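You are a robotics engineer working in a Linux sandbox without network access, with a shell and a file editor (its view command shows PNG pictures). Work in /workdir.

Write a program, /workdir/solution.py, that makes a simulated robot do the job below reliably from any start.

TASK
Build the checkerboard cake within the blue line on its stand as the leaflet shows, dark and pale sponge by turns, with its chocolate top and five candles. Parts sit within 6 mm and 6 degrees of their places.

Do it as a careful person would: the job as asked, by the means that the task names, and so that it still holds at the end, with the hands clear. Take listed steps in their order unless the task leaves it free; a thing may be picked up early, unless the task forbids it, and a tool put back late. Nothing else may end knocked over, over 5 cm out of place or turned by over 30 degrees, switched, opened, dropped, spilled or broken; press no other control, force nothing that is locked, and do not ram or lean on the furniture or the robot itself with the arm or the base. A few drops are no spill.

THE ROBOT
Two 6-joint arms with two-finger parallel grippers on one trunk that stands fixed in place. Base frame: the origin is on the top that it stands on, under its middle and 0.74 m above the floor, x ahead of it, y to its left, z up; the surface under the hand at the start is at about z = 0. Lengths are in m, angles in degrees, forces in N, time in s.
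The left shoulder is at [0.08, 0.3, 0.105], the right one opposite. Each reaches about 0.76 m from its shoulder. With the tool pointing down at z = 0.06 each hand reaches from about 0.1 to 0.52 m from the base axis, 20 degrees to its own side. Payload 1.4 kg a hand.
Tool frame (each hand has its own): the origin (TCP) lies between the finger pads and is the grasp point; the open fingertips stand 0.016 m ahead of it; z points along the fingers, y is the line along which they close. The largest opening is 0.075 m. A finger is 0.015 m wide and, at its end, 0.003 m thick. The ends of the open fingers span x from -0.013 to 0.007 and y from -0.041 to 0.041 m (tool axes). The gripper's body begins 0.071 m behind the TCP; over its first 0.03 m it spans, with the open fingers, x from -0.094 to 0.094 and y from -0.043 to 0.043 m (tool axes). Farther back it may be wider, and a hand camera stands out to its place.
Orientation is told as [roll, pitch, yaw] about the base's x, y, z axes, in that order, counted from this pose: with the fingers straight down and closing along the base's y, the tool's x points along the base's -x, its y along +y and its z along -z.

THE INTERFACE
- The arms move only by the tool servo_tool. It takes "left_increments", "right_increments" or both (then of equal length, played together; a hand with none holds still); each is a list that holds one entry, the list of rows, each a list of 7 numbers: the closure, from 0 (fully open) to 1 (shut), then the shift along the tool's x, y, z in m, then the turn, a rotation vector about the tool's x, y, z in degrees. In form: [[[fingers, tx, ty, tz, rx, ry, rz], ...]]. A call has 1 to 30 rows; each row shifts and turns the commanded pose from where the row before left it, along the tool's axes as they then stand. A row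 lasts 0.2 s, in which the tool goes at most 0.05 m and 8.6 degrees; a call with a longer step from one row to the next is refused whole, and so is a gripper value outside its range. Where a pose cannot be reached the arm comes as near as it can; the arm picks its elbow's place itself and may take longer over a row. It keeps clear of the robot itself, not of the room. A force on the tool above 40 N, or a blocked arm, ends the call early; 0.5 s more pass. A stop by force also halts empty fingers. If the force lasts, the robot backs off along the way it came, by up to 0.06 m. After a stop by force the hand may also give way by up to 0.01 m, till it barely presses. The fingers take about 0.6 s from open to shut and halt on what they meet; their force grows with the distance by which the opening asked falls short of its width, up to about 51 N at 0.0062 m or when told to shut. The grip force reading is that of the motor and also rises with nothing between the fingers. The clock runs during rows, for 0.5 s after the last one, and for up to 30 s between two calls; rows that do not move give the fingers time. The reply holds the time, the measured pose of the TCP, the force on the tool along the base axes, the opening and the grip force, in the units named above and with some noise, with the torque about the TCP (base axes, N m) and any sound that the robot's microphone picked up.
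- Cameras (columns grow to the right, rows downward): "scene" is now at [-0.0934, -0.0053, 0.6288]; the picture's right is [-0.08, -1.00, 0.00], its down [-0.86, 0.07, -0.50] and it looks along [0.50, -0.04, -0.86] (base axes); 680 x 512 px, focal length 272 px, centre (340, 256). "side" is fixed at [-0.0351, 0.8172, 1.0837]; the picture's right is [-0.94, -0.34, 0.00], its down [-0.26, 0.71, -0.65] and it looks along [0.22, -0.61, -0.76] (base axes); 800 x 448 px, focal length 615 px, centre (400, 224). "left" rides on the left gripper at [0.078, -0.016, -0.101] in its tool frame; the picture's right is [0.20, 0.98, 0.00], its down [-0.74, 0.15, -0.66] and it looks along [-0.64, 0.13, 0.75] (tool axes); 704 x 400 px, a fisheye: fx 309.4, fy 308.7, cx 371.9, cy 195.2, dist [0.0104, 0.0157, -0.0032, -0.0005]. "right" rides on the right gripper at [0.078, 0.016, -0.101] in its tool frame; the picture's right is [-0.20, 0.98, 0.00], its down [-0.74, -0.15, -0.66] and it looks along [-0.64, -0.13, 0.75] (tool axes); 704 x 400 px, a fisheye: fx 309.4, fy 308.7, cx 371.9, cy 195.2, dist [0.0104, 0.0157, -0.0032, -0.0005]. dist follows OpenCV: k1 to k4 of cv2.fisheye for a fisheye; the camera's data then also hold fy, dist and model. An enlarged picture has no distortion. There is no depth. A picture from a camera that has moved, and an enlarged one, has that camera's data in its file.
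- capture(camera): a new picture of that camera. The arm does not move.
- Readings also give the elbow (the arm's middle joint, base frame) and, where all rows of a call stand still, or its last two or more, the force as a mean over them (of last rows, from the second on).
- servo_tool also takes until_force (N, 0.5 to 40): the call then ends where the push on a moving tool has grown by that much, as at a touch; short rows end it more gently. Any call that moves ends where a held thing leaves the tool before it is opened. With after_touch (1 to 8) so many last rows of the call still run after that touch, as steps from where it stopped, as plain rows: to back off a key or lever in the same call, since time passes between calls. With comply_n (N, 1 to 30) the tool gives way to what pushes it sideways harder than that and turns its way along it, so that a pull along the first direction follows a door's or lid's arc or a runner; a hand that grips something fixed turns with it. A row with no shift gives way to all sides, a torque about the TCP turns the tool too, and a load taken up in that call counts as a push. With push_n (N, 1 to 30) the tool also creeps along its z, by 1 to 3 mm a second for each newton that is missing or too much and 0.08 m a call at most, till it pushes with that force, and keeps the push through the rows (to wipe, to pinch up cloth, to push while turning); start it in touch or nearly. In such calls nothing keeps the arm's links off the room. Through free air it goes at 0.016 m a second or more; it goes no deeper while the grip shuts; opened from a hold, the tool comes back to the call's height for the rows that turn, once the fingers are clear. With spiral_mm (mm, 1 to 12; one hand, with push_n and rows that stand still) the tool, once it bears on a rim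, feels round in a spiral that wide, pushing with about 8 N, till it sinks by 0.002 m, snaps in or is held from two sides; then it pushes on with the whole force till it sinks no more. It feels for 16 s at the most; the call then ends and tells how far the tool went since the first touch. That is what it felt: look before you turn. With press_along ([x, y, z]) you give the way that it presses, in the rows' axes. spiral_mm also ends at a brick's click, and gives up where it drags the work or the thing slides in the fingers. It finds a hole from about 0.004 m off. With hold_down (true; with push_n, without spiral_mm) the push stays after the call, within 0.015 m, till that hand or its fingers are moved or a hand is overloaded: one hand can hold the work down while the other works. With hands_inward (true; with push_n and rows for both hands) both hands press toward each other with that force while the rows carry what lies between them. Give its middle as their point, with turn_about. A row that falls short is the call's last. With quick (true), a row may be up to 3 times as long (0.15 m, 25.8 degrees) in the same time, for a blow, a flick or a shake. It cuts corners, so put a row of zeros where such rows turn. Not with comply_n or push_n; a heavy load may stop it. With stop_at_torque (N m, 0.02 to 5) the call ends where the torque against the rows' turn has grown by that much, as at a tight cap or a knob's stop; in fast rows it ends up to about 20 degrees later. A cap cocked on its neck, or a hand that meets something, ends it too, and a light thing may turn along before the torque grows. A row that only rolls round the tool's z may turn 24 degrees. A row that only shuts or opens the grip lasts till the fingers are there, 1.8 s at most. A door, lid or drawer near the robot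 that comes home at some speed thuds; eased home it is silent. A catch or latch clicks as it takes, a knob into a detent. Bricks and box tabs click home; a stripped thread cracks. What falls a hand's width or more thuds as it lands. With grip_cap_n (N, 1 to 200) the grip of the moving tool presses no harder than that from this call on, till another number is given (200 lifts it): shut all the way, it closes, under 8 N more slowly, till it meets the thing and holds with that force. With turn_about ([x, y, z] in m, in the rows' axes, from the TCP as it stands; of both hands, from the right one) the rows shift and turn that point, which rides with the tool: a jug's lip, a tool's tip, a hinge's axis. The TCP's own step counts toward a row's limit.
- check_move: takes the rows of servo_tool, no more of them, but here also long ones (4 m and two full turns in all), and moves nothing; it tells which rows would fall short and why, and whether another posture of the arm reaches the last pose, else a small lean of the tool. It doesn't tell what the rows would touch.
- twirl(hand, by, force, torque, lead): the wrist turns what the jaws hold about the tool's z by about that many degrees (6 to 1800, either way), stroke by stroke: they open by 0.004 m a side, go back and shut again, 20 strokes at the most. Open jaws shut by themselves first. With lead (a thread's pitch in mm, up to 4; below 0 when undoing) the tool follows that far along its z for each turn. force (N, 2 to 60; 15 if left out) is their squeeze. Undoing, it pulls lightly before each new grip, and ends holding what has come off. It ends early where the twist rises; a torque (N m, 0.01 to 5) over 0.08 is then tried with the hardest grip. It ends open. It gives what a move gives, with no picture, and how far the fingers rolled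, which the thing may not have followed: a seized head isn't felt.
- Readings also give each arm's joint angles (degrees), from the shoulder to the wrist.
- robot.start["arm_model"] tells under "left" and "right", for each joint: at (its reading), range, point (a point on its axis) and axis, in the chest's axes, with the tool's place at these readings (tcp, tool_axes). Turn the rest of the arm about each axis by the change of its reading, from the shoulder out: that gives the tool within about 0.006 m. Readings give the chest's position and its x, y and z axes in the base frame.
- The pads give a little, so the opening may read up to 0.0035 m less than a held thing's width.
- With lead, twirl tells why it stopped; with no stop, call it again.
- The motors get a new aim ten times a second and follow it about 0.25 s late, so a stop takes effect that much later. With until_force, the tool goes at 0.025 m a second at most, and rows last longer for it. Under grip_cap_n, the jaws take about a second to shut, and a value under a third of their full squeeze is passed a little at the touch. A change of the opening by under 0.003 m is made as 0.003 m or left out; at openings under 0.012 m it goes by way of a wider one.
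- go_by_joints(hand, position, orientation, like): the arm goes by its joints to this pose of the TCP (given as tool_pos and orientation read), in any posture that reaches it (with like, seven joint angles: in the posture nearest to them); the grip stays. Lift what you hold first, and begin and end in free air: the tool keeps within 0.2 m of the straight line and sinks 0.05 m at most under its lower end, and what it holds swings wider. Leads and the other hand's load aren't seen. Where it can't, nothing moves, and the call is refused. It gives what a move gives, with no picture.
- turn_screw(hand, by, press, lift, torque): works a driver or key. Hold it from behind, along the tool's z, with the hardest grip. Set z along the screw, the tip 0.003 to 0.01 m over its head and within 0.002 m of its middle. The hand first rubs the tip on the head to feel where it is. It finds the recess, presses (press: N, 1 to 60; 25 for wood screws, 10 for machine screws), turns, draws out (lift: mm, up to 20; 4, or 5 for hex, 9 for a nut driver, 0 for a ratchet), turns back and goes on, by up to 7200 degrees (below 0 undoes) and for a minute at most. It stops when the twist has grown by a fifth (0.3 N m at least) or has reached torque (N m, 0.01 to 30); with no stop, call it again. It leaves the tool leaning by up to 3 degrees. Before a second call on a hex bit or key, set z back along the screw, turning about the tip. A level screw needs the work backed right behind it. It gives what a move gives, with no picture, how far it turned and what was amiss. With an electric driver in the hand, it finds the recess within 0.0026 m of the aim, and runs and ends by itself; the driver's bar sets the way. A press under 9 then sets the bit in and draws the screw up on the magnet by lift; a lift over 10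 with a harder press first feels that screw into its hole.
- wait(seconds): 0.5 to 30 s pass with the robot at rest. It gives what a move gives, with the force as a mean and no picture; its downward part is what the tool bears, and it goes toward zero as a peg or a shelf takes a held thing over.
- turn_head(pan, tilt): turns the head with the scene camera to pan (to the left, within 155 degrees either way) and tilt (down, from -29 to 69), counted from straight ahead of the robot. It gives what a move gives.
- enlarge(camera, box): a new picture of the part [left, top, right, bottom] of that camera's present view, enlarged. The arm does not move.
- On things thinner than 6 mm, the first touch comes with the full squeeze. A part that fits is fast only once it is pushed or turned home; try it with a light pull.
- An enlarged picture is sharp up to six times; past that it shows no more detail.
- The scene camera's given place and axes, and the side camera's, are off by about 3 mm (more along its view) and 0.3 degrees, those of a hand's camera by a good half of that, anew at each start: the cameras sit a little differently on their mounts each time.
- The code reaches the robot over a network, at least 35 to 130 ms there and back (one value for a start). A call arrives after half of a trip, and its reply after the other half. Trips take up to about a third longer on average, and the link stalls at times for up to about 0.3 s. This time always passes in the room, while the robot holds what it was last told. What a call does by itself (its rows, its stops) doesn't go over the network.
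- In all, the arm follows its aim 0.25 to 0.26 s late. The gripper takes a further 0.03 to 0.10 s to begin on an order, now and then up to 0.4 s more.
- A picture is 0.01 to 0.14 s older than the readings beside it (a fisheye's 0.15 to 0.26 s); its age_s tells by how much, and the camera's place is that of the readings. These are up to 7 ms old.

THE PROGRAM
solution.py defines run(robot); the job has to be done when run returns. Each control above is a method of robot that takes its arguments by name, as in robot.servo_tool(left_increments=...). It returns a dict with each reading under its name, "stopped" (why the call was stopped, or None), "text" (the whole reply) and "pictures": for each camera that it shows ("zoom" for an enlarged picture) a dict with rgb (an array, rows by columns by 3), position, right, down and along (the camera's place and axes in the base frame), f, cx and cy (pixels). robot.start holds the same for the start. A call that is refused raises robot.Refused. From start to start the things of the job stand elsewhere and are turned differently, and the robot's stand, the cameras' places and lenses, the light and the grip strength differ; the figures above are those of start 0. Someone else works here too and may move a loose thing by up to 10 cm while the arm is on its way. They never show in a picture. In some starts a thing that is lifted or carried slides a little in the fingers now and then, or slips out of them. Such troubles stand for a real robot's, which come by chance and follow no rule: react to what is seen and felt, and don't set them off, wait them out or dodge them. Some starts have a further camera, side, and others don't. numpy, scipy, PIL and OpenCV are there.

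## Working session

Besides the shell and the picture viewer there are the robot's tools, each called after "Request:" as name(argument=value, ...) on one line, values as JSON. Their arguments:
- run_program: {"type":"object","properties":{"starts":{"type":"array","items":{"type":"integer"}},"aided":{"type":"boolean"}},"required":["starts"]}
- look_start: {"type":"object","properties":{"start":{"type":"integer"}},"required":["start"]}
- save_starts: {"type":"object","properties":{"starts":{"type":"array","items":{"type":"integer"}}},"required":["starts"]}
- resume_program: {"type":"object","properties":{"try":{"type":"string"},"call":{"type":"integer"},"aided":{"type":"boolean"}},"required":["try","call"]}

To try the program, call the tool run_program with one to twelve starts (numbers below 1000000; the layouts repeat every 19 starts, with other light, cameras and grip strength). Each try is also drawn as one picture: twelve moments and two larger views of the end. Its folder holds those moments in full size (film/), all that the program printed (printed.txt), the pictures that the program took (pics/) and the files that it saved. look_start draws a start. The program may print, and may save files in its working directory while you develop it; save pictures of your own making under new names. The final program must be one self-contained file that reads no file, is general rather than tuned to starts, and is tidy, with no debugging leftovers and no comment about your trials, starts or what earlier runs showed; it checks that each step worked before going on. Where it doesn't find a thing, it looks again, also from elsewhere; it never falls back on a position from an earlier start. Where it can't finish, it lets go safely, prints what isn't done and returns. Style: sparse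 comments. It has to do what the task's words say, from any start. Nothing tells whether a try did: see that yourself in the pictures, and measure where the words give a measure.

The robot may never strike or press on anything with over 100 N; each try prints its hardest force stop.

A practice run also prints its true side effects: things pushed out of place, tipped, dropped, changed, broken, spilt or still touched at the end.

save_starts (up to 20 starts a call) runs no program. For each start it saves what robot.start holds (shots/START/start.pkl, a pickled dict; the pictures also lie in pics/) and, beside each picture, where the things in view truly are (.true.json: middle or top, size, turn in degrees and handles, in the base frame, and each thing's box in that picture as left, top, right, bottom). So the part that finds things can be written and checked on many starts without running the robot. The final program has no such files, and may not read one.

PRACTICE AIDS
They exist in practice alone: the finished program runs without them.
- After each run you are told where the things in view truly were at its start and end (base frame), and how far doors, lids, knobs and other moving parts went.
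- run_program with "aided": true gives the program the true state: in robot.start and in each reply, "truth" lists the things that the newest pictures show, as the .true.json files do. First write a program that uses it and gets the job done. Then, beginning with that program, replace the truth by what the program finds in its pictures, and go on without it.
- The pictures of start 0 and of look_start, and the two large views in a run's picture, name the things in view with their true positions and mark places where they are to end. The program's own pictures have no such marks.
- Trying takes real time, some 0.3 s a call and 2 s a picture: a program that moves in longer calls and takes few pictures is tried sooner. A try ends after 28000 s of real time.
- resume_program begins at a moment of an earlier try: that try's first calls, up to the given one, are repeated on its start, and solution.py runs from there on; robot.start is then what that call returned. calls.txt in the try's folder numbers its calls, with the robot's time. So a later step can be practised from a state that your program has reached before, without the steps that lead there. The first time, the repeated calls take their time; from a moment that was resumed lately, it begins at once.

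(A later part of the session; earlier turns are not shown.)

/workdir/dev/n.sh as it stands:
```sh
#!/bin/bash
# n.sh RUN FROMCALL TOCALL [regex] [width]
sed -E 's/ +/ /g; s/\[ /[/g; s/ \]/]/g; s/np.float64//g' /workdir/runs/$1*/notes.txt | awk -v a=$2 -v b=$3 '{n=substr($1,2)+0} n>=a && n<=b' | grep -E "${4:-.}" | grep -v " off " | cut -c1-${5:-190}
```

```bash
cd /workdir; cat src/e_baker.py
```

```text
# ---------------------------------------------------------------- the job

# Where the pads lie (from the axis, over the foot); opening on the way in, on the part, as asked and to let go; force.
Hold = namedtuple('Hold', 'side height ready width asked free force')
HOLDS = {'large': Hold(0.06035, 0.0085, 0.043, 0.0233, 0., 0.033, 9.),  # by the wall
         'small': Hold(0., 0.0105, 0.012, 0.030, 0.035, 0.018, 200.),  # from inside, with the fingers' backs
         'round': Hold(0., 0.0195, 0.066, 0.0468, 0., 0.053, 2.5),  # by the upper half, which stays above the ring
         'top': Hold(0., 0.0145, 0.058, 0.038, 0., 0.048, 6.),
         'candle': Hold(0., 0.048, 0.03, 0.0078, 0., 0.02, 8.)}
# A small ring that is only moved about on the board can also be taken by its wall.
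WALL = Hold(0.036, 0.012, 0.043, 0.0235, 0., 0.033, 7.)
# Heights over a part's place: where it is lined up, then the stops on its way down. It is let go at the last.
STOPS = {'large': (0.007, -0.001), 'small': (0.033, 0.016, 0.001), 'round': (0.031, 0.016), 'top': (0.008, -0.003),
         'candle': (0.025, 0.01, 0.003)}
EASE = {'large': (0., 0.002), 'small': (0., 0.002), 'round': (0.0015, 0.00066), 'top': (0., 0.002), 'candle': (0.0006, 0.0012)}
NESTED = ('small', 'round', 'candle')
LIFT = 0.04
SPINS = np.arange(-180, 180, 12)
Plan = namedtuple('Plan', 'cost arm thing hold grip')


class Baker(Table):
    """Plans the grips and moves the parts."""

    def __init__(self, robot):
        super().__init__(robot)
        # For the next part: the tool's poses that have failed, and how far from the aim it has ended each time.
        self.failed, self.misses = [], []

    @contextmanager
    def trying(self, tool):
        """Remembers this pose of the tool if the step fails, so that the next plan prefers another."""
        self.failed.append(tool)
        yield
        self.failed.pop()

    def grips(self, kind, goal):
        """Ways to hold this kind of part, as (hold, tool pose in the part's axes, cost)."""
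        for hold in [HOLDS[kind]] + [WALL] * (kind == 'small' and bool(goal.p[2] < PLATE_Z - LAYER)):
            for side in {hold.side, -hold.side}:
                for lean in range(0, 48, 4):
                    yield hold, Pose([0, side, hold.height], attitude(0, lean)) * Pose(-PAD), ((lean - 12) / 14) ** 2

    def approach(self, arm, thing, pose, grip, spins, width, watched=False):
        """The easiest spin of the grip about the thing at this pose, as (cost, grip), or None."""
        options, points, spare = [], arm.points(width), -1 if arm.held else 3
        if thing.kind == 'small':
            points = points[(norm(grip.at(points)[:, :2]) > thing.radius) | (grip.at(points)[:, 2] > LAYER)]
        for spin in spins:
            tool = pose.spun(spin) * grip
            if abs(wrap(heading(tool.axis - tool.R[:, 0]) - heading(pose.p - arm.foot))) < 110:
                joints = [arm.solve(tool, spare), arm.solve(tool.shifted(LIFT * pose.axis), spare - 1.5)]
                if joints[0] is not None and joints[1] is not None:
                    parallax = angle(pose.p - self.head['position'], pose.p - tool.at(arm.lens.p))
                    cost = ((joints[0][4:] / [25, 60]) ** 2).sum() + 2 * ramp(joints[0][2], 65, 35)
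                    cost += 2 * sum(norm(tool.p - other.p) < 0.03 and norm(turn_vector(tool.R.T @ other.R)) < 0.45
                                    for other in self.failed)
                    options.append((cost + 2 * watched * ramp(parallax, 28, 8), tool, joints))
        best, tips, rest = None, points[points[:, 2] > -0.04], points[points[:, 2] <= -0.04]
        for cost, tool, joints in sorted(options, key=lambda option: option[0]):
            if best and cost > best[0]:
                break
            play = min(map(arm.leeway, joints))
            # The fingertips work just above a surface. The rest of the hand is known less well and keeps farther off.
            room = min(self.room(tool.at(tips) + 0.01 * UP, thing), self.room(tool.at(rest), thing) - 0.005)
            cost += (max(0.011 - room, 0) / 0.0032) ** 2 + 8 * ramp(play, 0.03, 0.008) ** 2
            if (not best or cost < best[0]) and play > 0.008 and self.room(tool.at(points), thing) > 0.001:
                best = cost, pose.inverse() * tool
        return best

    def arrival(self, arm, thing, hold, grip, goal):
        """The easiest way to stand at the goal with the thing in this grip, as (cost, grip), or None."""
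        spins = np.arange(5) * 72 if thing.kind == 'top' else SPINS
        return self.approach(arm, thing, goal, grip, spins, max(hold.free, hold.width), thing.kind != 'small')

    def overhang(self, thing):
        """The shift that gets a thing out from under the stand's plate."""
        away = (thing.pose.p - self.stand.pose.p) * [1, 1, 0]
        depth = PLATE_R + thing.radius + 0.006 - norm(away)
        return unit(away) * max(depth, 0) * (thing.pose.p[2] < PLATE_Z - LAYER)

    def plan(self, thing, goal):
        """The easiest way to bring the thing to this goal in one go."""
        plans = [Plan(np.inf, None, thing, None, None)]
        for arm, other in zip(self.arms, self.arms[::-1]):
            crowding = 10 * ramp(norm(thing.pose.p - other.foot), 0.18, 0.14)
            for hold, grip, cost in self.grips(thing.kind, goal):
                pick = self.approach(arm, thing, thing.pose, grip, SPINS, max(hold.ready, hold.width))
                place = pick and self.arrival(arm, thing, hold, pick[1], goal.shifted(0.008 * unit(goal.p - arm.foot)))
                if place:
                    cost += pick[0] + place[0] + crowding + (not arm.sightings) + 2 * self.overhang(thing).any()
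                    plans.append(Plan(cost, arm, thing, hold, pick[1]))
        return min(plans, key=lambda plan: plan.cost)

    def free_spots(self, thing, apart=0.03):
        """Places on the board where the thing would fit, the nearest and roomiest first."""
        rows = self.home.p[0] + np.arange(thing.radius - 0.2, 0.04, 0.01)
        grid = ground_points(rows, np.arange(self.ends[0], self.ends[-1] + 0.005, 0.01), BOARD_Z).reshape(-1, 3)
        gaps = np.min([norm((grid - other.pose.p)[:, :2]) - other.radius for other in self.others(thing) + self.fixed], 0)
        gaps -= thing.radius
        spots = []
        for i in np.argsort(norm(grid - thing.pose.p) + 6 * np.maximum(0.03 - gaps, 0)):
            if gaps[i] > 0.005 and all(norm(grid[i] - spot.p) > apart for spot in spots):
                spots.append(Pose(grid[i]))
        return spots

    def route(self, thing, goal):
        """The easiest way to the goal, as (cost, plan, the spot where the thing is put down on the way, or None)."""
        direct = self.plan(thing, goal)
        routes = [(direct.cost, direct, None)]
        for spot in self.free_spots(thing, 0.07)[:10] if direct.cost > 6 else []:
            first = self.plan(thing, spot)
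            if first.arm:
                pose, thing.pose = thing.pose, spot
                routes.append((first.cost + self.plan(thing, goal).cost + 3, first, spot))
                thing.pose = pose
        return min(routes, key=lambda route: route[0])

    def locate(self, arm, thing, tilt, first=False):
        """Measures a thing where it is expected."""
        guess, shift = thing, 0.003 if thing.kind == 'candle' else 0.008
        views = arm.look(*[thing] * (thing.kind == 'candle' and not first))
        if thing.kind == 'candle' and first:
            for _, seen in upright_candles(views[0], thing.pose.p, 0.02, thing.pose.p[2])[:1]:
                guess = seen
        fit = fit_part(views, guess, self.others(thing), shift, tilt)
        note('  locate', thing, fit.quality, fit.count, (fit.pose.p - thing.pose.p) * 1e3, np.degrees(fit.pose.axis[:2]), fit.spread[:3] * 1e3, miss(fit.things[0]))  #dev
        if fit.quality < 0.45 or fit.count < 25:
            raise Trouble(f'the {thing} is not where it was')
        R = align(thing.pose.axis, fit.pose.axis) @ thing.pose.R
        thing.pose = fit.pose if thing.kind == 'top' else Pose(fit.pose.p, R)

    def watch(self, arm, *also):
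        """Pictures of the held part. A candle is too slim to be measured without enlarging."""
        return arm.look(*[arm.load, *also] * (arm.held.kind == 'candle'))

    def check_hold(self, arm, views, first=False, sunk=False):
        """Measures how the thing sits in the fingers, in which it may have slid or swung.

        Too little is seen of a part that has sunk into its hole to search for it: it is only followed.
        """
        kind, by_wall = arm.held.kind, arm.hold.side > 0
        good = 0.6 if kind in ('top', 'candle') else 0.7

        def attempt(change, shift, tilt, wind=True):
            held = arm.held.put(arm.pose * Pose(PAD) * change * Pose(-PAD) * arm.held.pose)
            return fit_part(views, held, self.others(), shift, tilt, arm.pose, arm.squash, wind)

        steady = kind in ('round', 'candle') and not first
        fit = attempt(Pose(0 * UP), *((0.0006, 2.) if steady else (0.002, 4.)), first)
        if not sunk and (fit.quality < good or norm(fit.pose.p - arm.load.pose.p) > (0.0008 if steady else 0.002)):
            sag = -0.005 * arm.pose.R[2]
            droop = np.array([np.sign(arm.held.pose.p[1]), 0, 0] if by_wall else [0, 1, 0])
            angles = (0, 10, 25, 45, 70, 90) if by_wall else (0, 8, -8, 20, -20, 35, -35)
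            fits = [attempt(Pose(sag * (a == 0 or by_wall), turn(np.radians(a) * droop)), 0.003, 8.) for a in angles]
            note('  slid?', fit.quality, fit.count, [(round(f.quality, 2), int(f.count)) for f in fits])  #dev
            best = max(fits, key=lambda fit: fit.quality ** 2 * fit.count)
            fit = best if best.quality ** 2 * best.count > 1.15 * fit.quality ** 2 * fit.count else fit
        note('  held', fit.quality, fit.count, (arm.pose.local(fit.pose.p) - arm.held.pose.p) * 1e3, np.degrees(fit.pose.axis[:2]), fit.spread[:3] * 1e3, arm.width * 1e3, fit.squash, miss(fit.things[0]))  #dev
        if (fit.quality < 0.5 * good or fit.count < 15) and not (sunk and kind == 'round'):
            raise Trouble(f'the {arm.held} is not seen in the hand')
        arm.held.pose, arm.squash = arm.pose.inverse() * fit.pose, fit.squash

    def holding(self, arm):
        width = arm.hold.width
        return abs(arm.width - width) < 0.0037 if arm.hold.asked else 0.6 * width - 0.0012 < arm.width < width + 0.004

    def reach_for(self, arm, thing, hold, grip):
        """Brings the open fingers around the thing."""
        tilt = 6. if thing.kind == 'small' or thing.pose.axis[2] < 0.9999 else 1.5 if thing.kind == 'candle' else 0.7
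        arm.closure = 1 - hold.ready / OPEN
        self.travel(arm, arm.reach((thing.pose * grip).shifted(LIFT * thing.pose.axis)))
        _, stand = self.sight_cake(quality=0.6, count=50)
        if stand and norm(stand.p - self.stand.pose.p) > 0.025:
            raise Trouble('the stand has been moved')
        self.locate(arm, thing, tilt, True)
        for height in (0.026, 0, 0):
            arm.settle((thing.pose * grip).shifted(height * thing.pose.axis), 0.0012 + height / 20)
            self.locate(arm, thing, tilt)
            off = norm(arm.pose.p - thing.pose.at(grip.p))
            if off < 0.0025:
                break
        if off > (0.007 if hold.asked else 0.005):
            raise Trouble(f'the fingers are not around the {thing}')

    def pick(self, arm, thing, hold, grip):
        self.reach_for(arm, thing, hold, grip)
        if thing.kind == 'round':
            # Jaws that come from far are too fast at the touch, and dent it.
            arm.fingers(hold.width + 0.008, 200.)
        for extra in range(6):
            arm.fingers(hold.asked, hold.force + extra)
            # The top is heavy: it slides out unless its knob is seen to give by 5 mm.
            if thing.kind != 'top' or arm.width < hold.width - 0.005:
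                break
        note('  gripped', arm.width * 1e3, Log.me.last[arm.side + '_grip_force'])  #dev
        self.loose.remove(thing)
        self.stray = None
        arm.hold, arm.held, arm.bias = hold, thing.put(arm.pose.inverse() * thing.pose), np.zeros(3)
        arm.squash = None if hold.asked or thing.kind == 'candle' else min(arm.width / hold.width, 0.92)
        if not self.holding(arm):
            raise Trouble(f'the fingers missed the {thing}')
        if self.overhang(thing).any():
            arm.move(arm.tool(arm.aim).shifted(self.overhang(thing) + 0.003 * UP), 0.004)
        arm.move(arm.tool(arm.aim).shifted(0.03 * thing.pose.axis))
        self.check_hold(arm, self.watch(arm), True)
        pad, meant = arm.held.pose.local(PAD), grip.at(PAD)
        note('  slid', (norm(pad[:2]) - norm(meant[:2])) * 1e3, (pad[2] - meant[2]) * 1e3)  #dev
        if np.hypot(norm(pad[:2]) - norm(meant[:2]), pad[2] - meant[2]) > 0.008 and thing.kind != 'candle':
            raise Trouble(f'the {thing} has slid in the fingers')

    def release(self, arm):
        """Lets go, backs off and returns the thing at the pose where it was left."""
        thing = arm.load
        if thing.kind in ('large', 'top'):
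            # Jaws that are barely open keep it in line while it springs back.
            arm.fingers(arm.hold.width + 0.0015)
        arm.fingers(arm.hold.free)
        self.back_off(arm)
        return thing

    def back_off(self, arm):
        arm.held = None
        arm.play(arm.steps([arm.raised(arm.aim, arm.pose.p[2] + h) for h in (0.018, 0.035)], 0.012))

    def set_down(self, arm, spots):
        """Puts the held thing on the first of these spots that the hand can reach, as level as it can."""
        grip = arm.held.pose.inverse()
        tilt = align(UP, arm.load.pose.axis)
        for share in (0, 0.3, 0.6, 1):
            for spot in spots:
                thing = arm.held.put(Pose(spot.p, turn(share * turn_vector(tilt))))
                goal = thing.pose.shifted((spot.p[2] - thing.hull()[:, 2].min()) * UP)
                way = self.arrival(arm, arm.held, arm.hold, grip, goal.shifted(0.003 * UP))
                if way:
                    self.travel(arm, arm.reach((goal * way[1]).shifted(0.03 * UP)))
                    with suppress(Trouble):
                        self.check_hold(arm, self.watch(arm))
                    arm.ease((spot.p[2] - arm.load.hull()[:, 2].min()) * UP, pace=0.003)
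                    thing = self.release(arm)
                    level = align(thing.pose.axis, UP) @ thing.pose.R
                    self.loose.append(thing.put(Pose(np.r_[thing.pose.p[:2], spot.p[2]], level)))
                    return
        raise Trouble(f'there is no place to put the {arm.held} down')

    def sockets(self):
        """The candles' places, the farthest first."""
        ray = min((self.home.p - arm.foot for arm in self.arms), key=norm)
        feet = self.cake[10].pose.at(HOLES[np.argsort(-HOLES @ ray)] - HOLE_DEPTH * UP)
        return [Pose(foot, self.stand.pose.R) for foot in feet]
< truncated lines 251-256 >
...= 'candle':
            return next(s for s in self.sockets() if all(norm(s.p - candle.pose.p) > 0.02 for candle in self.cake[11:]))
        centred = self.stand.pose * Pose(index // 3 * LAYER * UP)
        return centred.towards(Pose(self.cake[-1].pose.p, level), {'small': 0.7, 'round': 1}.get(kind, 0))

    def check_cake(self, views, hiding):
        """Measures where the cake is, and where the part that takes the next one lies within it."""
        fit = self.fit_cake(views, self.stand.pose.p, hiding)
        note('  cake', fit.quality, fit.count, (fit.pose.p - self.stand.pose.p) * 1e3, np.degrees(fit.pose.axis[:2]), fit.spread[:3] * 1e3, miss(fit.things[0]))  #dev
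        if fit.quality > 0.4:
            self.move_cake(fit.pose)
        elif not any(thing.kind == 'top' for thing in hiding) or fit.count > 40 * fit.quality:
            raise Trouble('the cake is not where it was')
        last = self.cake[:11][-1]
        if last.kind in ('large', 'small', 'top'):
            fit = Fit(views, [last], hiding + self.others(last), LEVEL, 0.01, COARSE[1:])
            note('  last', fit.quality, fit.count, (fit.pose.p - last.pose.p) * 1e3, 'rel', self.stand.pose.local(fit.pose.p) * 1e3, heading(fit.pose.R[:, 0]), fit.spread[:3] * 1e3, miss(fit.things[0]))  #dev
            if fit.quality > 0.4:
                self.move_cake(fit.pose, self.cake.index(last))

    def top_layer(self):
        """The sponges that are open to view."""
        return self.cake[(len(self.cake) - 2) // 3 * 3 + 1:] if 1 < len(self.cake) < 11 else []

    def drift(self):
        """How far the next part is expected to spring aside when it is let go: what its last two tries agree on."""
        return np.median(([0 * UP] * 2 + self.misses)[-2:] + [0 * UP], 0)

    def seat(self, view, fresh=False):
        """Adds the next part to the cake if the picture shows it in its place."""
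        kind, tone = PARTS[len(self.cake) - 1]
        goal, nested = self.goal(), kind in NESTED
        shift = np.array([0.0003, 0.0003, 0.005] if nested else [0.004, 0.004, 0.0006])
        fit = fit_part([view], Thing(kind, tone, goal), self.others(), shift, 3.)
        off = goal.local(fit.pose.p)
        askew = max(angle(fit.pose.axis, goal.axis), abs(heading(goal.R.T @ fit.pose.R[:, 0])) * (kind == 'top'))
        self.cake.append(fit.things[0].put(Pose(goal.at(off * [1, 1, 0]), align(fit.pose.axis, goal.axis) @ fit.pose.R)))
        shares = [colour_share(view, part, self.others(part)) for part in self.top_layer()]
        note('  seat', fit.quality, fit.count, off * 1e3, askew, np.array(shares) * 100, miss(fit.things[0]))  #dev
        if fresh:
            self.misses.append(((fit.pose.p - goal.p) * [1, 1, 0] + self.drift()) * (fit.quality > 0.5 and not nested))
        # The play of the inner parts adds to a large ring's offset, so it is held to a closer limit.
        limit = 0.004 if nested else min((0.0018 if kind == 'large' else 0.0024) + 0.0004 * len(self.misses), 0.0042)
        placed = norm(off) < limit and askew < (6 if nested else 3)
        if placed and fit.quality > (0.25 if nested else 0.5) and min(shares, default=1) > 0.9:
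            self.failed, self.misses = [], []
            return True
        self.cake.pop()
        return False

    def find_place(self, views, load):
        """Where the pictures show the place for this held part."""
        self.check_cake(views, [load])
        if load.kind == 'candle':
            fit = Fit(views[-1:], [Thing('hole', None, self.goal())], [load, *self.cake[11:]], LEVEL / 2, 0.01, FINE[2:])
            note('  hole', fit.quality, fit.count, (fit.pose.p - self.goal().p) * 1e3)  #dev
            if fit.quality > 0.5 and fit.count > 20:
                return fit.pose
        return self.goal().shifted(-self.drift())

    def measure(self, arm, sunk=False):
        """The poses of the held part and of its place, from one and the same view."""
        views = self.watch(arm, Thing('hole', None, self.goal()))
        self.check_hold(arm, views, sunk=sunk)
        load = arm.load.put(squashed(arm.pose, arm.squash or 1) * arm.load.pose)
        return arm.load.pose, self.find_place(views, load).shifted(-arm.bias)

    def cross_check(self, arm, held, goal, resting=False):
        """Corrects the place by a picture from the head, above all along the hand camera's line of sight."""
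        view, record = self.close_up(), [thing.pose for thing in self.cake]
        load = arm.held.put(squashed(arm.pose, arm.squash or 1) * held)
        with suppress(Trouble):
            shift = self.find_place([view], load).p - goal.p
            seen = arm.held.put(held.shifted(shift))
            for _ in range(2):
                fit = fit_part([view], seen, self.others(), 0.002, 0.5, arm.pose.shifted(shift), arm.squash)
                seen = fit.things[0]
            ray, sight = unit(held.p - view.eye), unit(held.p - arm.pose.at(arm.lens.p))
            across = np.eye(3) - np.outer(ray, ray)
            gap = np.r_[across @ (seen.pose.p - held.p - shift), resting * (goal.p - held.p)[2]]
            known = np.vstack([across, resting * UP])
            doubt = np.outer(sight, sight) + np.eye(3) * {'top': 1., 'large': 0.4}.get(load.kind, 0.02)
            step = doubt @ known.T @ np.linalg.solve(known @ doubt @ known.T + 0.015 * np.eye(4), gap)
            note('  cross', fit.quality, fit.count, 'gap', gap * 1e3, 'step', step * 1e3, 'parallax', angle(ray, sight), fit.squash)  #dev
            if fit.quality > 0.5 and fit.count > 25 and norm(arm.bias + step) < (0.01 if load.kind == 'top' else 0.006):
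                arm.bias, goal = arm.bias + step, goal.shifted(-step)
        for thing, pose in zip(self.cake, record):
            thing.pose = pose
        return goal

    def line_up(self, arm, hover):
        kind = arm.held.kind
        within = 0.0007 if kind in ('round', 'candle') else 0.0009
        for attempt in range(8):
            held, goal = self.measure(arm)
            if attempt == 1 and kind != 'small':
                goal = self.cross_check(arm, held, goal)
            error = goal.local(held.p) - hover * UP
            R = goal.spun(72 * round(heading(held.R[:, 0]) / 72)).R if kind == 'top' else align(held.axis, goal.axis) @ held.R
            askew = np.degrees(norm(turn_vector(held.R.T @ R)))
            note(' error', error * 1e3, askew, true_rel(arm.load, self))  #dev
            if attempt and norm(error[:2]) < within * (1 + attempt / 6) and abs(error[2]) < 0.003 and askew < 1.5 + attempt / 6:
                return held, goal
            arm.settle(Pose(goal.at(hover * UP), R) * arm.held.pose.inverse(), 0.8 * within)
        raise Trouble(f'the {arm.held} cannot be lined up')

    def lower(self, arm, held, goal, attempt):
        """Lowers the lined-up part and tells whether it can be let go there."""
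        kind = arm.held.kind
        _, *stops = STOPS[kind]
        for stop in stops + 2 * stops[-1:]:
            height = stop
            if kind == 'round':
                # The fingertips must be able to open above the ring.
                tips = held.local(arm.pose.at(arm.points(arm.width)))[:, 2].min()
                height = max(stop, LAYER + 0.004 - tips)
                if height > stop + 0.004:
                    raise Trouble(f'the {arm.held} is held too low')
            arm.ease(goal.at(height * UP) - held.p, *EASE[kind])
            try:
                held, goal = self.measure(arm, kind in NESTED)
            except Trouble:
                return False
            if kind == 'top':
                # The top hides nearly all of the cake from the hand.
                goal = self.cross_check(arm, held, goal, resting=True)
            *aside, above = goal.local(held.p) - height * UP
            tilt = angle(held.axis, goal.axis)
            note(' down', (goal.local(held.p) - height * UP) * 1e3, tilt, height * 1e3, true_rel(arm.load, self))  #dev
            if norm(aside) > (0.003 if kind in NESTED else 0.0016 + 0.0006 * attempt):
                return False
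            if above > 0.006 or tilt > (2.6 if kind == 'round' else 6):
                return False
            if stop == stops[-1] and -0.003 < above < {'round': 0.002, 'top': 0.005}.get(kind, 0.0035):
                return True
        return False

    def confirm(self, arm, thing):
        """Looks whether the part that the hand has just left lies in its place."""
        self.loose.append(thing)
        view = self.inspect(arm, self.goal().p)
        self.loose.remove(thing)
        self.check_cake([view], [thing.put(self.goal())])
        if not self.seat(view, True):
            raise Trouble(f'the {thing} has not stayed in its place')

    def place(self, arm):
        hover, *stops = STOPS[arm.held.kind]
        goal = self.goal()
        way = self.arrival(arm, arm.held, arm.hold, arm.held.pose.inverse(), goal.shifted((max(stops[-1], 0) + 0.003) * UP))
        if not way:
            raise Trouble(f'the {arm.held} cannot be put in its place as it is held')
        with self.trying(goal * way[1]):
            self.travel(arm, arm.reach((goal * way[1]).shifted((hover + 0.018) * UP)))
            for attempt in range(4):
                if self.lower(arm, *self.line_up(arm, hover), attempt):
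                    break
                lift = hover + 0.004 - self.goal().local(arm.load.pose.p)[2]
                arm.move(arm.tool(arm.aim).shifted(max(lift, 0.005) * UP))
            else:
                raise Trouble(f'the {arm.held} does not go down into its place')
        self.confirm(arm, self.release(arm))

    def prepare(self, plan):
        """Gets the other arm out of the way and tells whether the plan stands, which it does not after a calibration."""
        if not plan.arm:
            raise Trouble(f'no {plan.thing} is within reach')
        for arm in self.arms:
            if arm is not plan.arm:
                self.park(arm)
        if plan.arm.sightings:
            return True
        self.calibrate(plan.arm)
        return False

    def jammed(self, thing):
        aside = norm(self.goal().local(thing.pose.at(LAYER / 2 * UP))[:2])
        return thing.kind in ('small', 'round') and aside < 0.008 and angle(thing.pose.axis, UP) > 6

    def nudge(self, thing):
        """Presses lightly on the high edge of a part that is jammed askew in its ring, so that it drops in."""
        shift = (0.009 - thing.radius) * unit(thing.pose.axis * [1, 1, 0]) + 0.02 * UP
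        mark = Thing('round', thing.tone, self.goal().shifted(shift))
        self.loose.remove(thing)
        plan = self.plan(mark, mark.pose)
        self.loose.append(thing)
        note('PLAN nudge', plan.cost, shift * 1e3)  #dev
        if self.prepare(plan):
            arm, plan.arm.closure = plan.arm, 1.
            self.travel(arm, arm.reach((mark.pose * plan.grip).shifted(LIFT * UP)))
            self.check_cake(arm.look(), [thing])
            arm.settle((self.goal() * Pose(shift) * plan.grip).shifted(0.026 * UP), 0.002)
            arm.ease(-0.026 * UP)
            self.back_off(arm)
            self.loose.remove(thing)
            self.stray = None
            self.confirm(arm, thing)

    def add(self):
        """Fetches the next part and puts it in its place, or on a spot from where it can be put there."""
        if self.stray and self.jammed(self.stray) and len(self.misses) < 4:
            return self.nudge(self.stray)
        part = Thing(*PARTS[len(self.cake) - 1], self.goal())
        goal = part.pose.shifted(max(STOPS[part.kind][-1], 0) * UP)
        things = [self.stray] if self.stray else [thing for thing in self.loose if str(thing) == str(part)]
        if not things:
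            raise Trouble(f'no {part} is to be seen')
        cost, plan, spot = min((self.route(thing, goal) for thing in things), key=lambda route: route[0])
        note('PLAN', plan.thing, plan.arm and plan.arm.side, cost, 'lean', plan.arm and angle(plan.grip.axis, -UP), 'wall' * (plan.hold == WALL), spot and spot.p)  #dev
        if self.prepare(plan):
            with self.trying(plan.thing.pose * plan.grip):
                self.pick(plan.arm, plan.thing, plan.hold, plan.grip)
            if spot:
                self.set_down(plan.arm, [spot])
            else:
                self.place(plan.arm)

    def free_hands(self):
        for arm in self.arms:
            if arm.held and self.holding(arm):
                self.set_down(arm, self.free_spots(arm.load))
            elif arm.held:
                self.release(arm)
            elif arm.pose.p[2] < 0.08:
                self.back_off(arm)

    def find_stray(self, view):
        """The next part, if it lies on the stand or on the cake, but not in its place."""
        kind, tone = PARTS[len(self.cake) - 1]
        goal = self.goal().p
        feet = goal[2] + LAYER * np.array([0.5, 1] if kind in NESTED else [0])
        for fit in detect(view, kind, tone, goal, 0.08, feet, self.cake, 3, 12.):
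            thing = fit.things[0]
            note('  stray?', fit.quality, fit.count, (fit.pose.p - goal) * 1e3, angle(fit.pose.axis, UP), miss(thing))  #dev
            if abs(fit.pose.p[2] - feet[0]) < 0.03 and (kind == 'top' or colour_share(view, thing, self.cake) > 0.8):
                flat = angle(fit.pose.axis, UP) < 4 and (kind not in NESTED or abs(fit.pose.p[2] - feet[-1]) < 0.015)
                return thing.put(levelled(fit.pose, view.eye, feet[-1])) if flat else thing

    def review(self):
        """Compares the record of the cake with a close picture from the head."""
        view = self.close_up()
        self.loose, self.stray = [], None
        with suppress(Trouble):
            self.check_cake([view], [])
        self.move_cake(levelled(self.stand.pose, view.eye, PLATE_Z))
        if len(self.cake) > 10:
            candles = [Thing('candle', None, socket) for socket in self.sockets()]
            note('  review', [round(float(blue_share(view, c)), 2) for c in candles], self.offset(self.cake[10]) * 1e3)  #dev
            self.cake[11:] = [candle for candle in candles if blue_share(view, candle) > 0.25]
            if self.cake[11:] or self.offset(self.cake[10]) < 0.005:
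                return
            self.cake.pop()
        if self.seat(view):
            return
        self.stray = self.find_stray(view)
        for part in self.top_layer():
            share = colour_share(view, part, self.others(part) + [self.stray] * bool(self.stray))
            note('  review', part, share)  #dev
            if share < 0.5 and not self.stray:
                del self.cake[self.cake.index(part):]
                self.stray = self.find_stray(view)
                break

    def take_stock(self):
        """Frees the hands and finds out how things stand."""
        self.free_hands()
        self.find_cake()
        self.review()
        if not self.done:
            self.survey()

    @property
    def done(self):
        return len(self.cake) > len(PARTS)
```

```bash
cd /workdir; sed -n 248,260p src/e_baker.py; cat src/z_run.py; for r in 121 141 144; do echo == $r; dev/n.sh 050_start$r 0 100000 "PLAN|TROUBLE|Trouble" 150; done
```

```text
        ray = min((self.home.p - arm.foot for arm in self.arms), key=norm)
        feet = self.cake[10].pose.at(HOLES[np.argsort(-HOLES @ ray)] - HOLE_DEPTH * UP)
        return [Pose(foot, self.stand.pose.R) for foot in feet]

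    def goal(self):
        """Where the next part belongs."""
        index, level = len(self.cake) - 1, self.stand.pose.R
        kind = PARTS[index][0]
        if kind == 'candle':
            return next(s for s in self.sockets() if all(norm(s.p - candle.pose.p) > 0.02 for candle in self.cake[11:]))
        centred = self.stand.pose * Pose(index // 3 * LAYER * UP)
        return centred.towards(Pose(self.cake[-1].pose.p, level), {'small': 0.7, 'round': 1}.get(kind, 0))

def run(robot):
    baker, rounds = Baker(robot), []
    while len(rounds) < 30 and rounds.count(len(baker.cake)) < 7:
        try:
            baker.take_stock()
            if baker.done:
                astray = ', '.join(str(part) for part in baker.cake[1:11] if baker.offset(part) > 0.006)
                print(f'Not done, as they lie off centre: {astray}.' if astray else 'The cake is finished.')
                return
            while not baker.done:
                baker.add()
        except (Trouble, robot.Refused) as trouble:
            print(f'Setback: {trouble}.')
        rounds.append(len(baker.cake))
    try:
        baker.free_hands()
        for arm in baker.arms:
            baker.park(arm)
    except (Trouble, robot.Refused) as trouble:
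        print(f'The hands could not be cleared: {trouble}.')
    print('Not done:', ', '.join(str(Thing(*part, None)) for part in PARTS[len(baker.cake) - 1:]) or 'the last check')
== 121
c20 p12 [56s cpu 8] PLAN dark large ring right 2.08 lean 24.0 None
c32 p18 [96s cpu 12] PLAN dark large ring right 1.04 lean 24.0 None
c70 p33 [212s cpu 14] PLAN pale small ring right 0.02 lean 12.0 None
c99 p43 [298s cpu 16] PLAN dark round right 0.2 lean 12.0 None
c138 p56 [416s cpu 19] PLAN pale large ring right 2.54 lean 32.0 None
c180 p71 [549s cpu 22] PLAN dark small ring right 4.33 lean 12.0 None
c212 p82 [652s cpu 25] PLAN pale round right 0.26 lean 16.0 None
c243 p93 [777s cpu 41] PLAN dark large ring left 4.12 lean 12.0 [0.3 0.1 0.]
c256 p99 [873s cpu 61] PLAN dark large ring left 3.13 lean 12.0 [0.3 0.1 0.]
c274 p105 [950s cpu 63] PLAN dark large ring right 0.15 lean 16.0 None
c307 p116 TROUBLE the dark large ring has not stayed in its place
c322 p122 [1119s cpu 74] PLAN pale small ring right 0.32 lean 16.0 None
c374 p141 TROUBLE the pale small ring does not go down into its place
c390 p147 [1397s cpu 87] PLAN pale small ring right 0.57 lean 16.0 None
c419 p158 [1493s cpu 90] PLAN dark round right 0.43 lean 20.0 None
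c453 p169 [1592s cpu 94] PLAN dark top right 1.07 lean 24.0 None
c492 p181 TROUBLE the dark top has not stayed in its place
c499 p184 [1742s cpu 102] PLAN candle right 2.41 lean 32.0 None
c538 p204 [1888s cpu 110] PLAN candle right 2.36 lean 32.0 None
c584 p226 [2046s cpu 118] PLAN candle right 1.62 lean 28.0 None
c627 p246 [2184s cpu 125] PLAN candle right 1.75 lean 28.0 None
c667 p266 [2315s cpu 131] PLAN candle right 1.12 lean 24.0 None
== 141
c20 p12 [56s cpu 9] PLAN dark large ring right 1.22 lean 16.0 None
c32 p18 [95s cpu 14] PLAN dark large ring right 0.21 lean 16.0 None
c60 p28 [188s cpu 16] PLAN pale small ring right 0.01 lean 12.0 None
c91 p39 [277s cpu 18] PLAN dark round right 0.15 lean 12.0 None
c119 p50 [356s cpu 20] PLAN pale large ring right 0.54 lean 20.0 None
c148 p61 TROUBLE the pale large ring has not stayed in its place
c163 p67 [476s cpu 28] PLAN dark small ring right 0.32 lean 12.0 None
c209 p86 TROUBLE the dark small ring does not go down into its place
c229 p93 [727s cpu 43] PLAN dark small ring right 0.5 lean 16.0 None
c275 p112 TROUBLE the dark small ring does not go down into its place
c295 p119 [991s cpu 59] PLAN dark small ring right 0.51 lean 12.0 None
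c345 p139 TROUBLE the dark small ring does not go down into its place
c365 p146 [1250s cpu 75] PLAN dark small ring right 1.45 lean 12.0 None
c403 p163 TROUBLE the dark small ring does not go down into its place
c423 p170 [1464s cpu 90] PLAN dark small ring right 1.86 lean 12.0 None
c455 p183 TROUBLE the right hand cannot reach its goal
c472 p189 PLAN nudge 0.24 [7.2 -37.7 20.]
c479 p191 [1666s cpu 105] PLAN pale round right 0.16 lean 12.0 None
c508 p202 [1794s cpu 124] PLAN dark large ring left 4.02 lean 12.0 [0.4 0. 0.]
c521 p208 [1873s cpu 145] PLAN dark large ring left 3.02 lean 12.0 [0.4 0. 0.]
c539 p214 [1951s cpu 147] PLAN dark large ring right 0.01 lean 12.0 None
c593 p237 TROUBLE the dark large ring has not stayed in its place
c608 p243 [2238s cpu 162] PLAN dark large ring right 0.03 lean 12.0 None
c657 p262 TROUBLE the dark large ring has not stayed in its place
c672 p268 [2481s cpu 175] PLAN dark large ring right 0.02 lean 12.0 None
c702 p279 [2585s cpu 177] PLAN pale small ring right 0.25 lean 12.0 None
c732 p289 [2693s cpu 179] PLAN dark round right 0.6 lean 16.0 None
c764 p300 [2793s cpu 182] PLAN dark top right 0.54 lean 20.0 None
c780 p304 TROUBLE the right arm was stopped: stopped in row 6 (right hand): the held thing left the tool; the commanded pose is now the measured one
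c794 p309 [2884s cpu 189] PLAN dark top right 2.56 lean 16.0 None
c823 p320 [2990s cpu 194] PLAN candle right 1.72 lean 28.0 None
c860 p338 [3112s cpu 200] PLAN candle right 1.59 lean 28.0 None
c896 p356 [3211s cpu 206] PLAN candle right 1.08 lean 24.0 None
c933 p376 [3311s cpu 213] PLAN candle right 1.27 lean 24.0 None
c971 p396 [3424s cpu 220] PLAN candle right 1.4 lean 24.0 None
== 144
c20 p12 [63s cpu 9] PLAN dark large ring left 2.1 lean 24.0 None
c32 p18 [104s cpu 13] PLAN dark large ring left 1.24 lean 24.0 None
c71 p31 [235s cpu 15] PLAN pale small ring right 1.21 lean 12.0 None
c84 p37 [275s cpu 18] PLAN pale small ring right 0.17 lean 16.0 None
c136 p56 TROUBLE the pale small ring does not go down into its place
c156 p63 [503s cpu 29] PLAN pale small ring right 0.45 lean 16.0 None
c202 p81 [655s cpu 33] PLAN dark round right 0.21 lean 16.0 None
c216 p86 TROUBLE the dark round has slid in the fingers
c236 p93 [766s cpu 45] PLAN dark round right 0.1 lean 12.0 None
c270 p104 [875s cpu 49] PLAN pale large ring left 2.09 lean 28.0 None
c303 p115 TROUBLE the pale large ring has not stayed in its place
c318 p121 [1053s cpu 63] PLAN pale large ring right 0.0 lean 12.0 None
c349 p132 [1160s cpu 65] PLAN dark small ring right 0.37 lean 12.0 None
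c378 p142 [1267s cpu 69] PLAN pale round right 0.46 lean 16.0 None
c410 p152 [1365s cpu 72] PLAN dark large ring left 2.21 lean 28.0 None
c442 p162 [1475s cpu 75] PLAN pale small ring right 0.44 lean 16.0 None
c473 p172 [1573s cpu 79] PLAN dark round right 0.66 lean 20.0 None
c477 p174 TROUBLE the dark round is not where it was
c488 p179 [1605s cpu 85] PLAN dark round right 0.52 lean 20.0 None
c520 p190 [1691s cpu 89] PLAN dark top right 1.2 lean 24.0 None
c558 p203 [1833s cpu 95] PLAN candle right 3.0 lean 36.0 None
c603 p223 [1987s cpu 103] PLAN candle right 3.17 lean 36.0 None
c653 p245 [2161s cpu 112] PLAN candle right 1.4 lean 28.0 None
c700 p267 [2322s cpu 119] PLAN candle right 1.39 lean 28.0 None
c783 p307 [2615s cpu 131] PLAN candle right 0.87 lean 24.0 None
```

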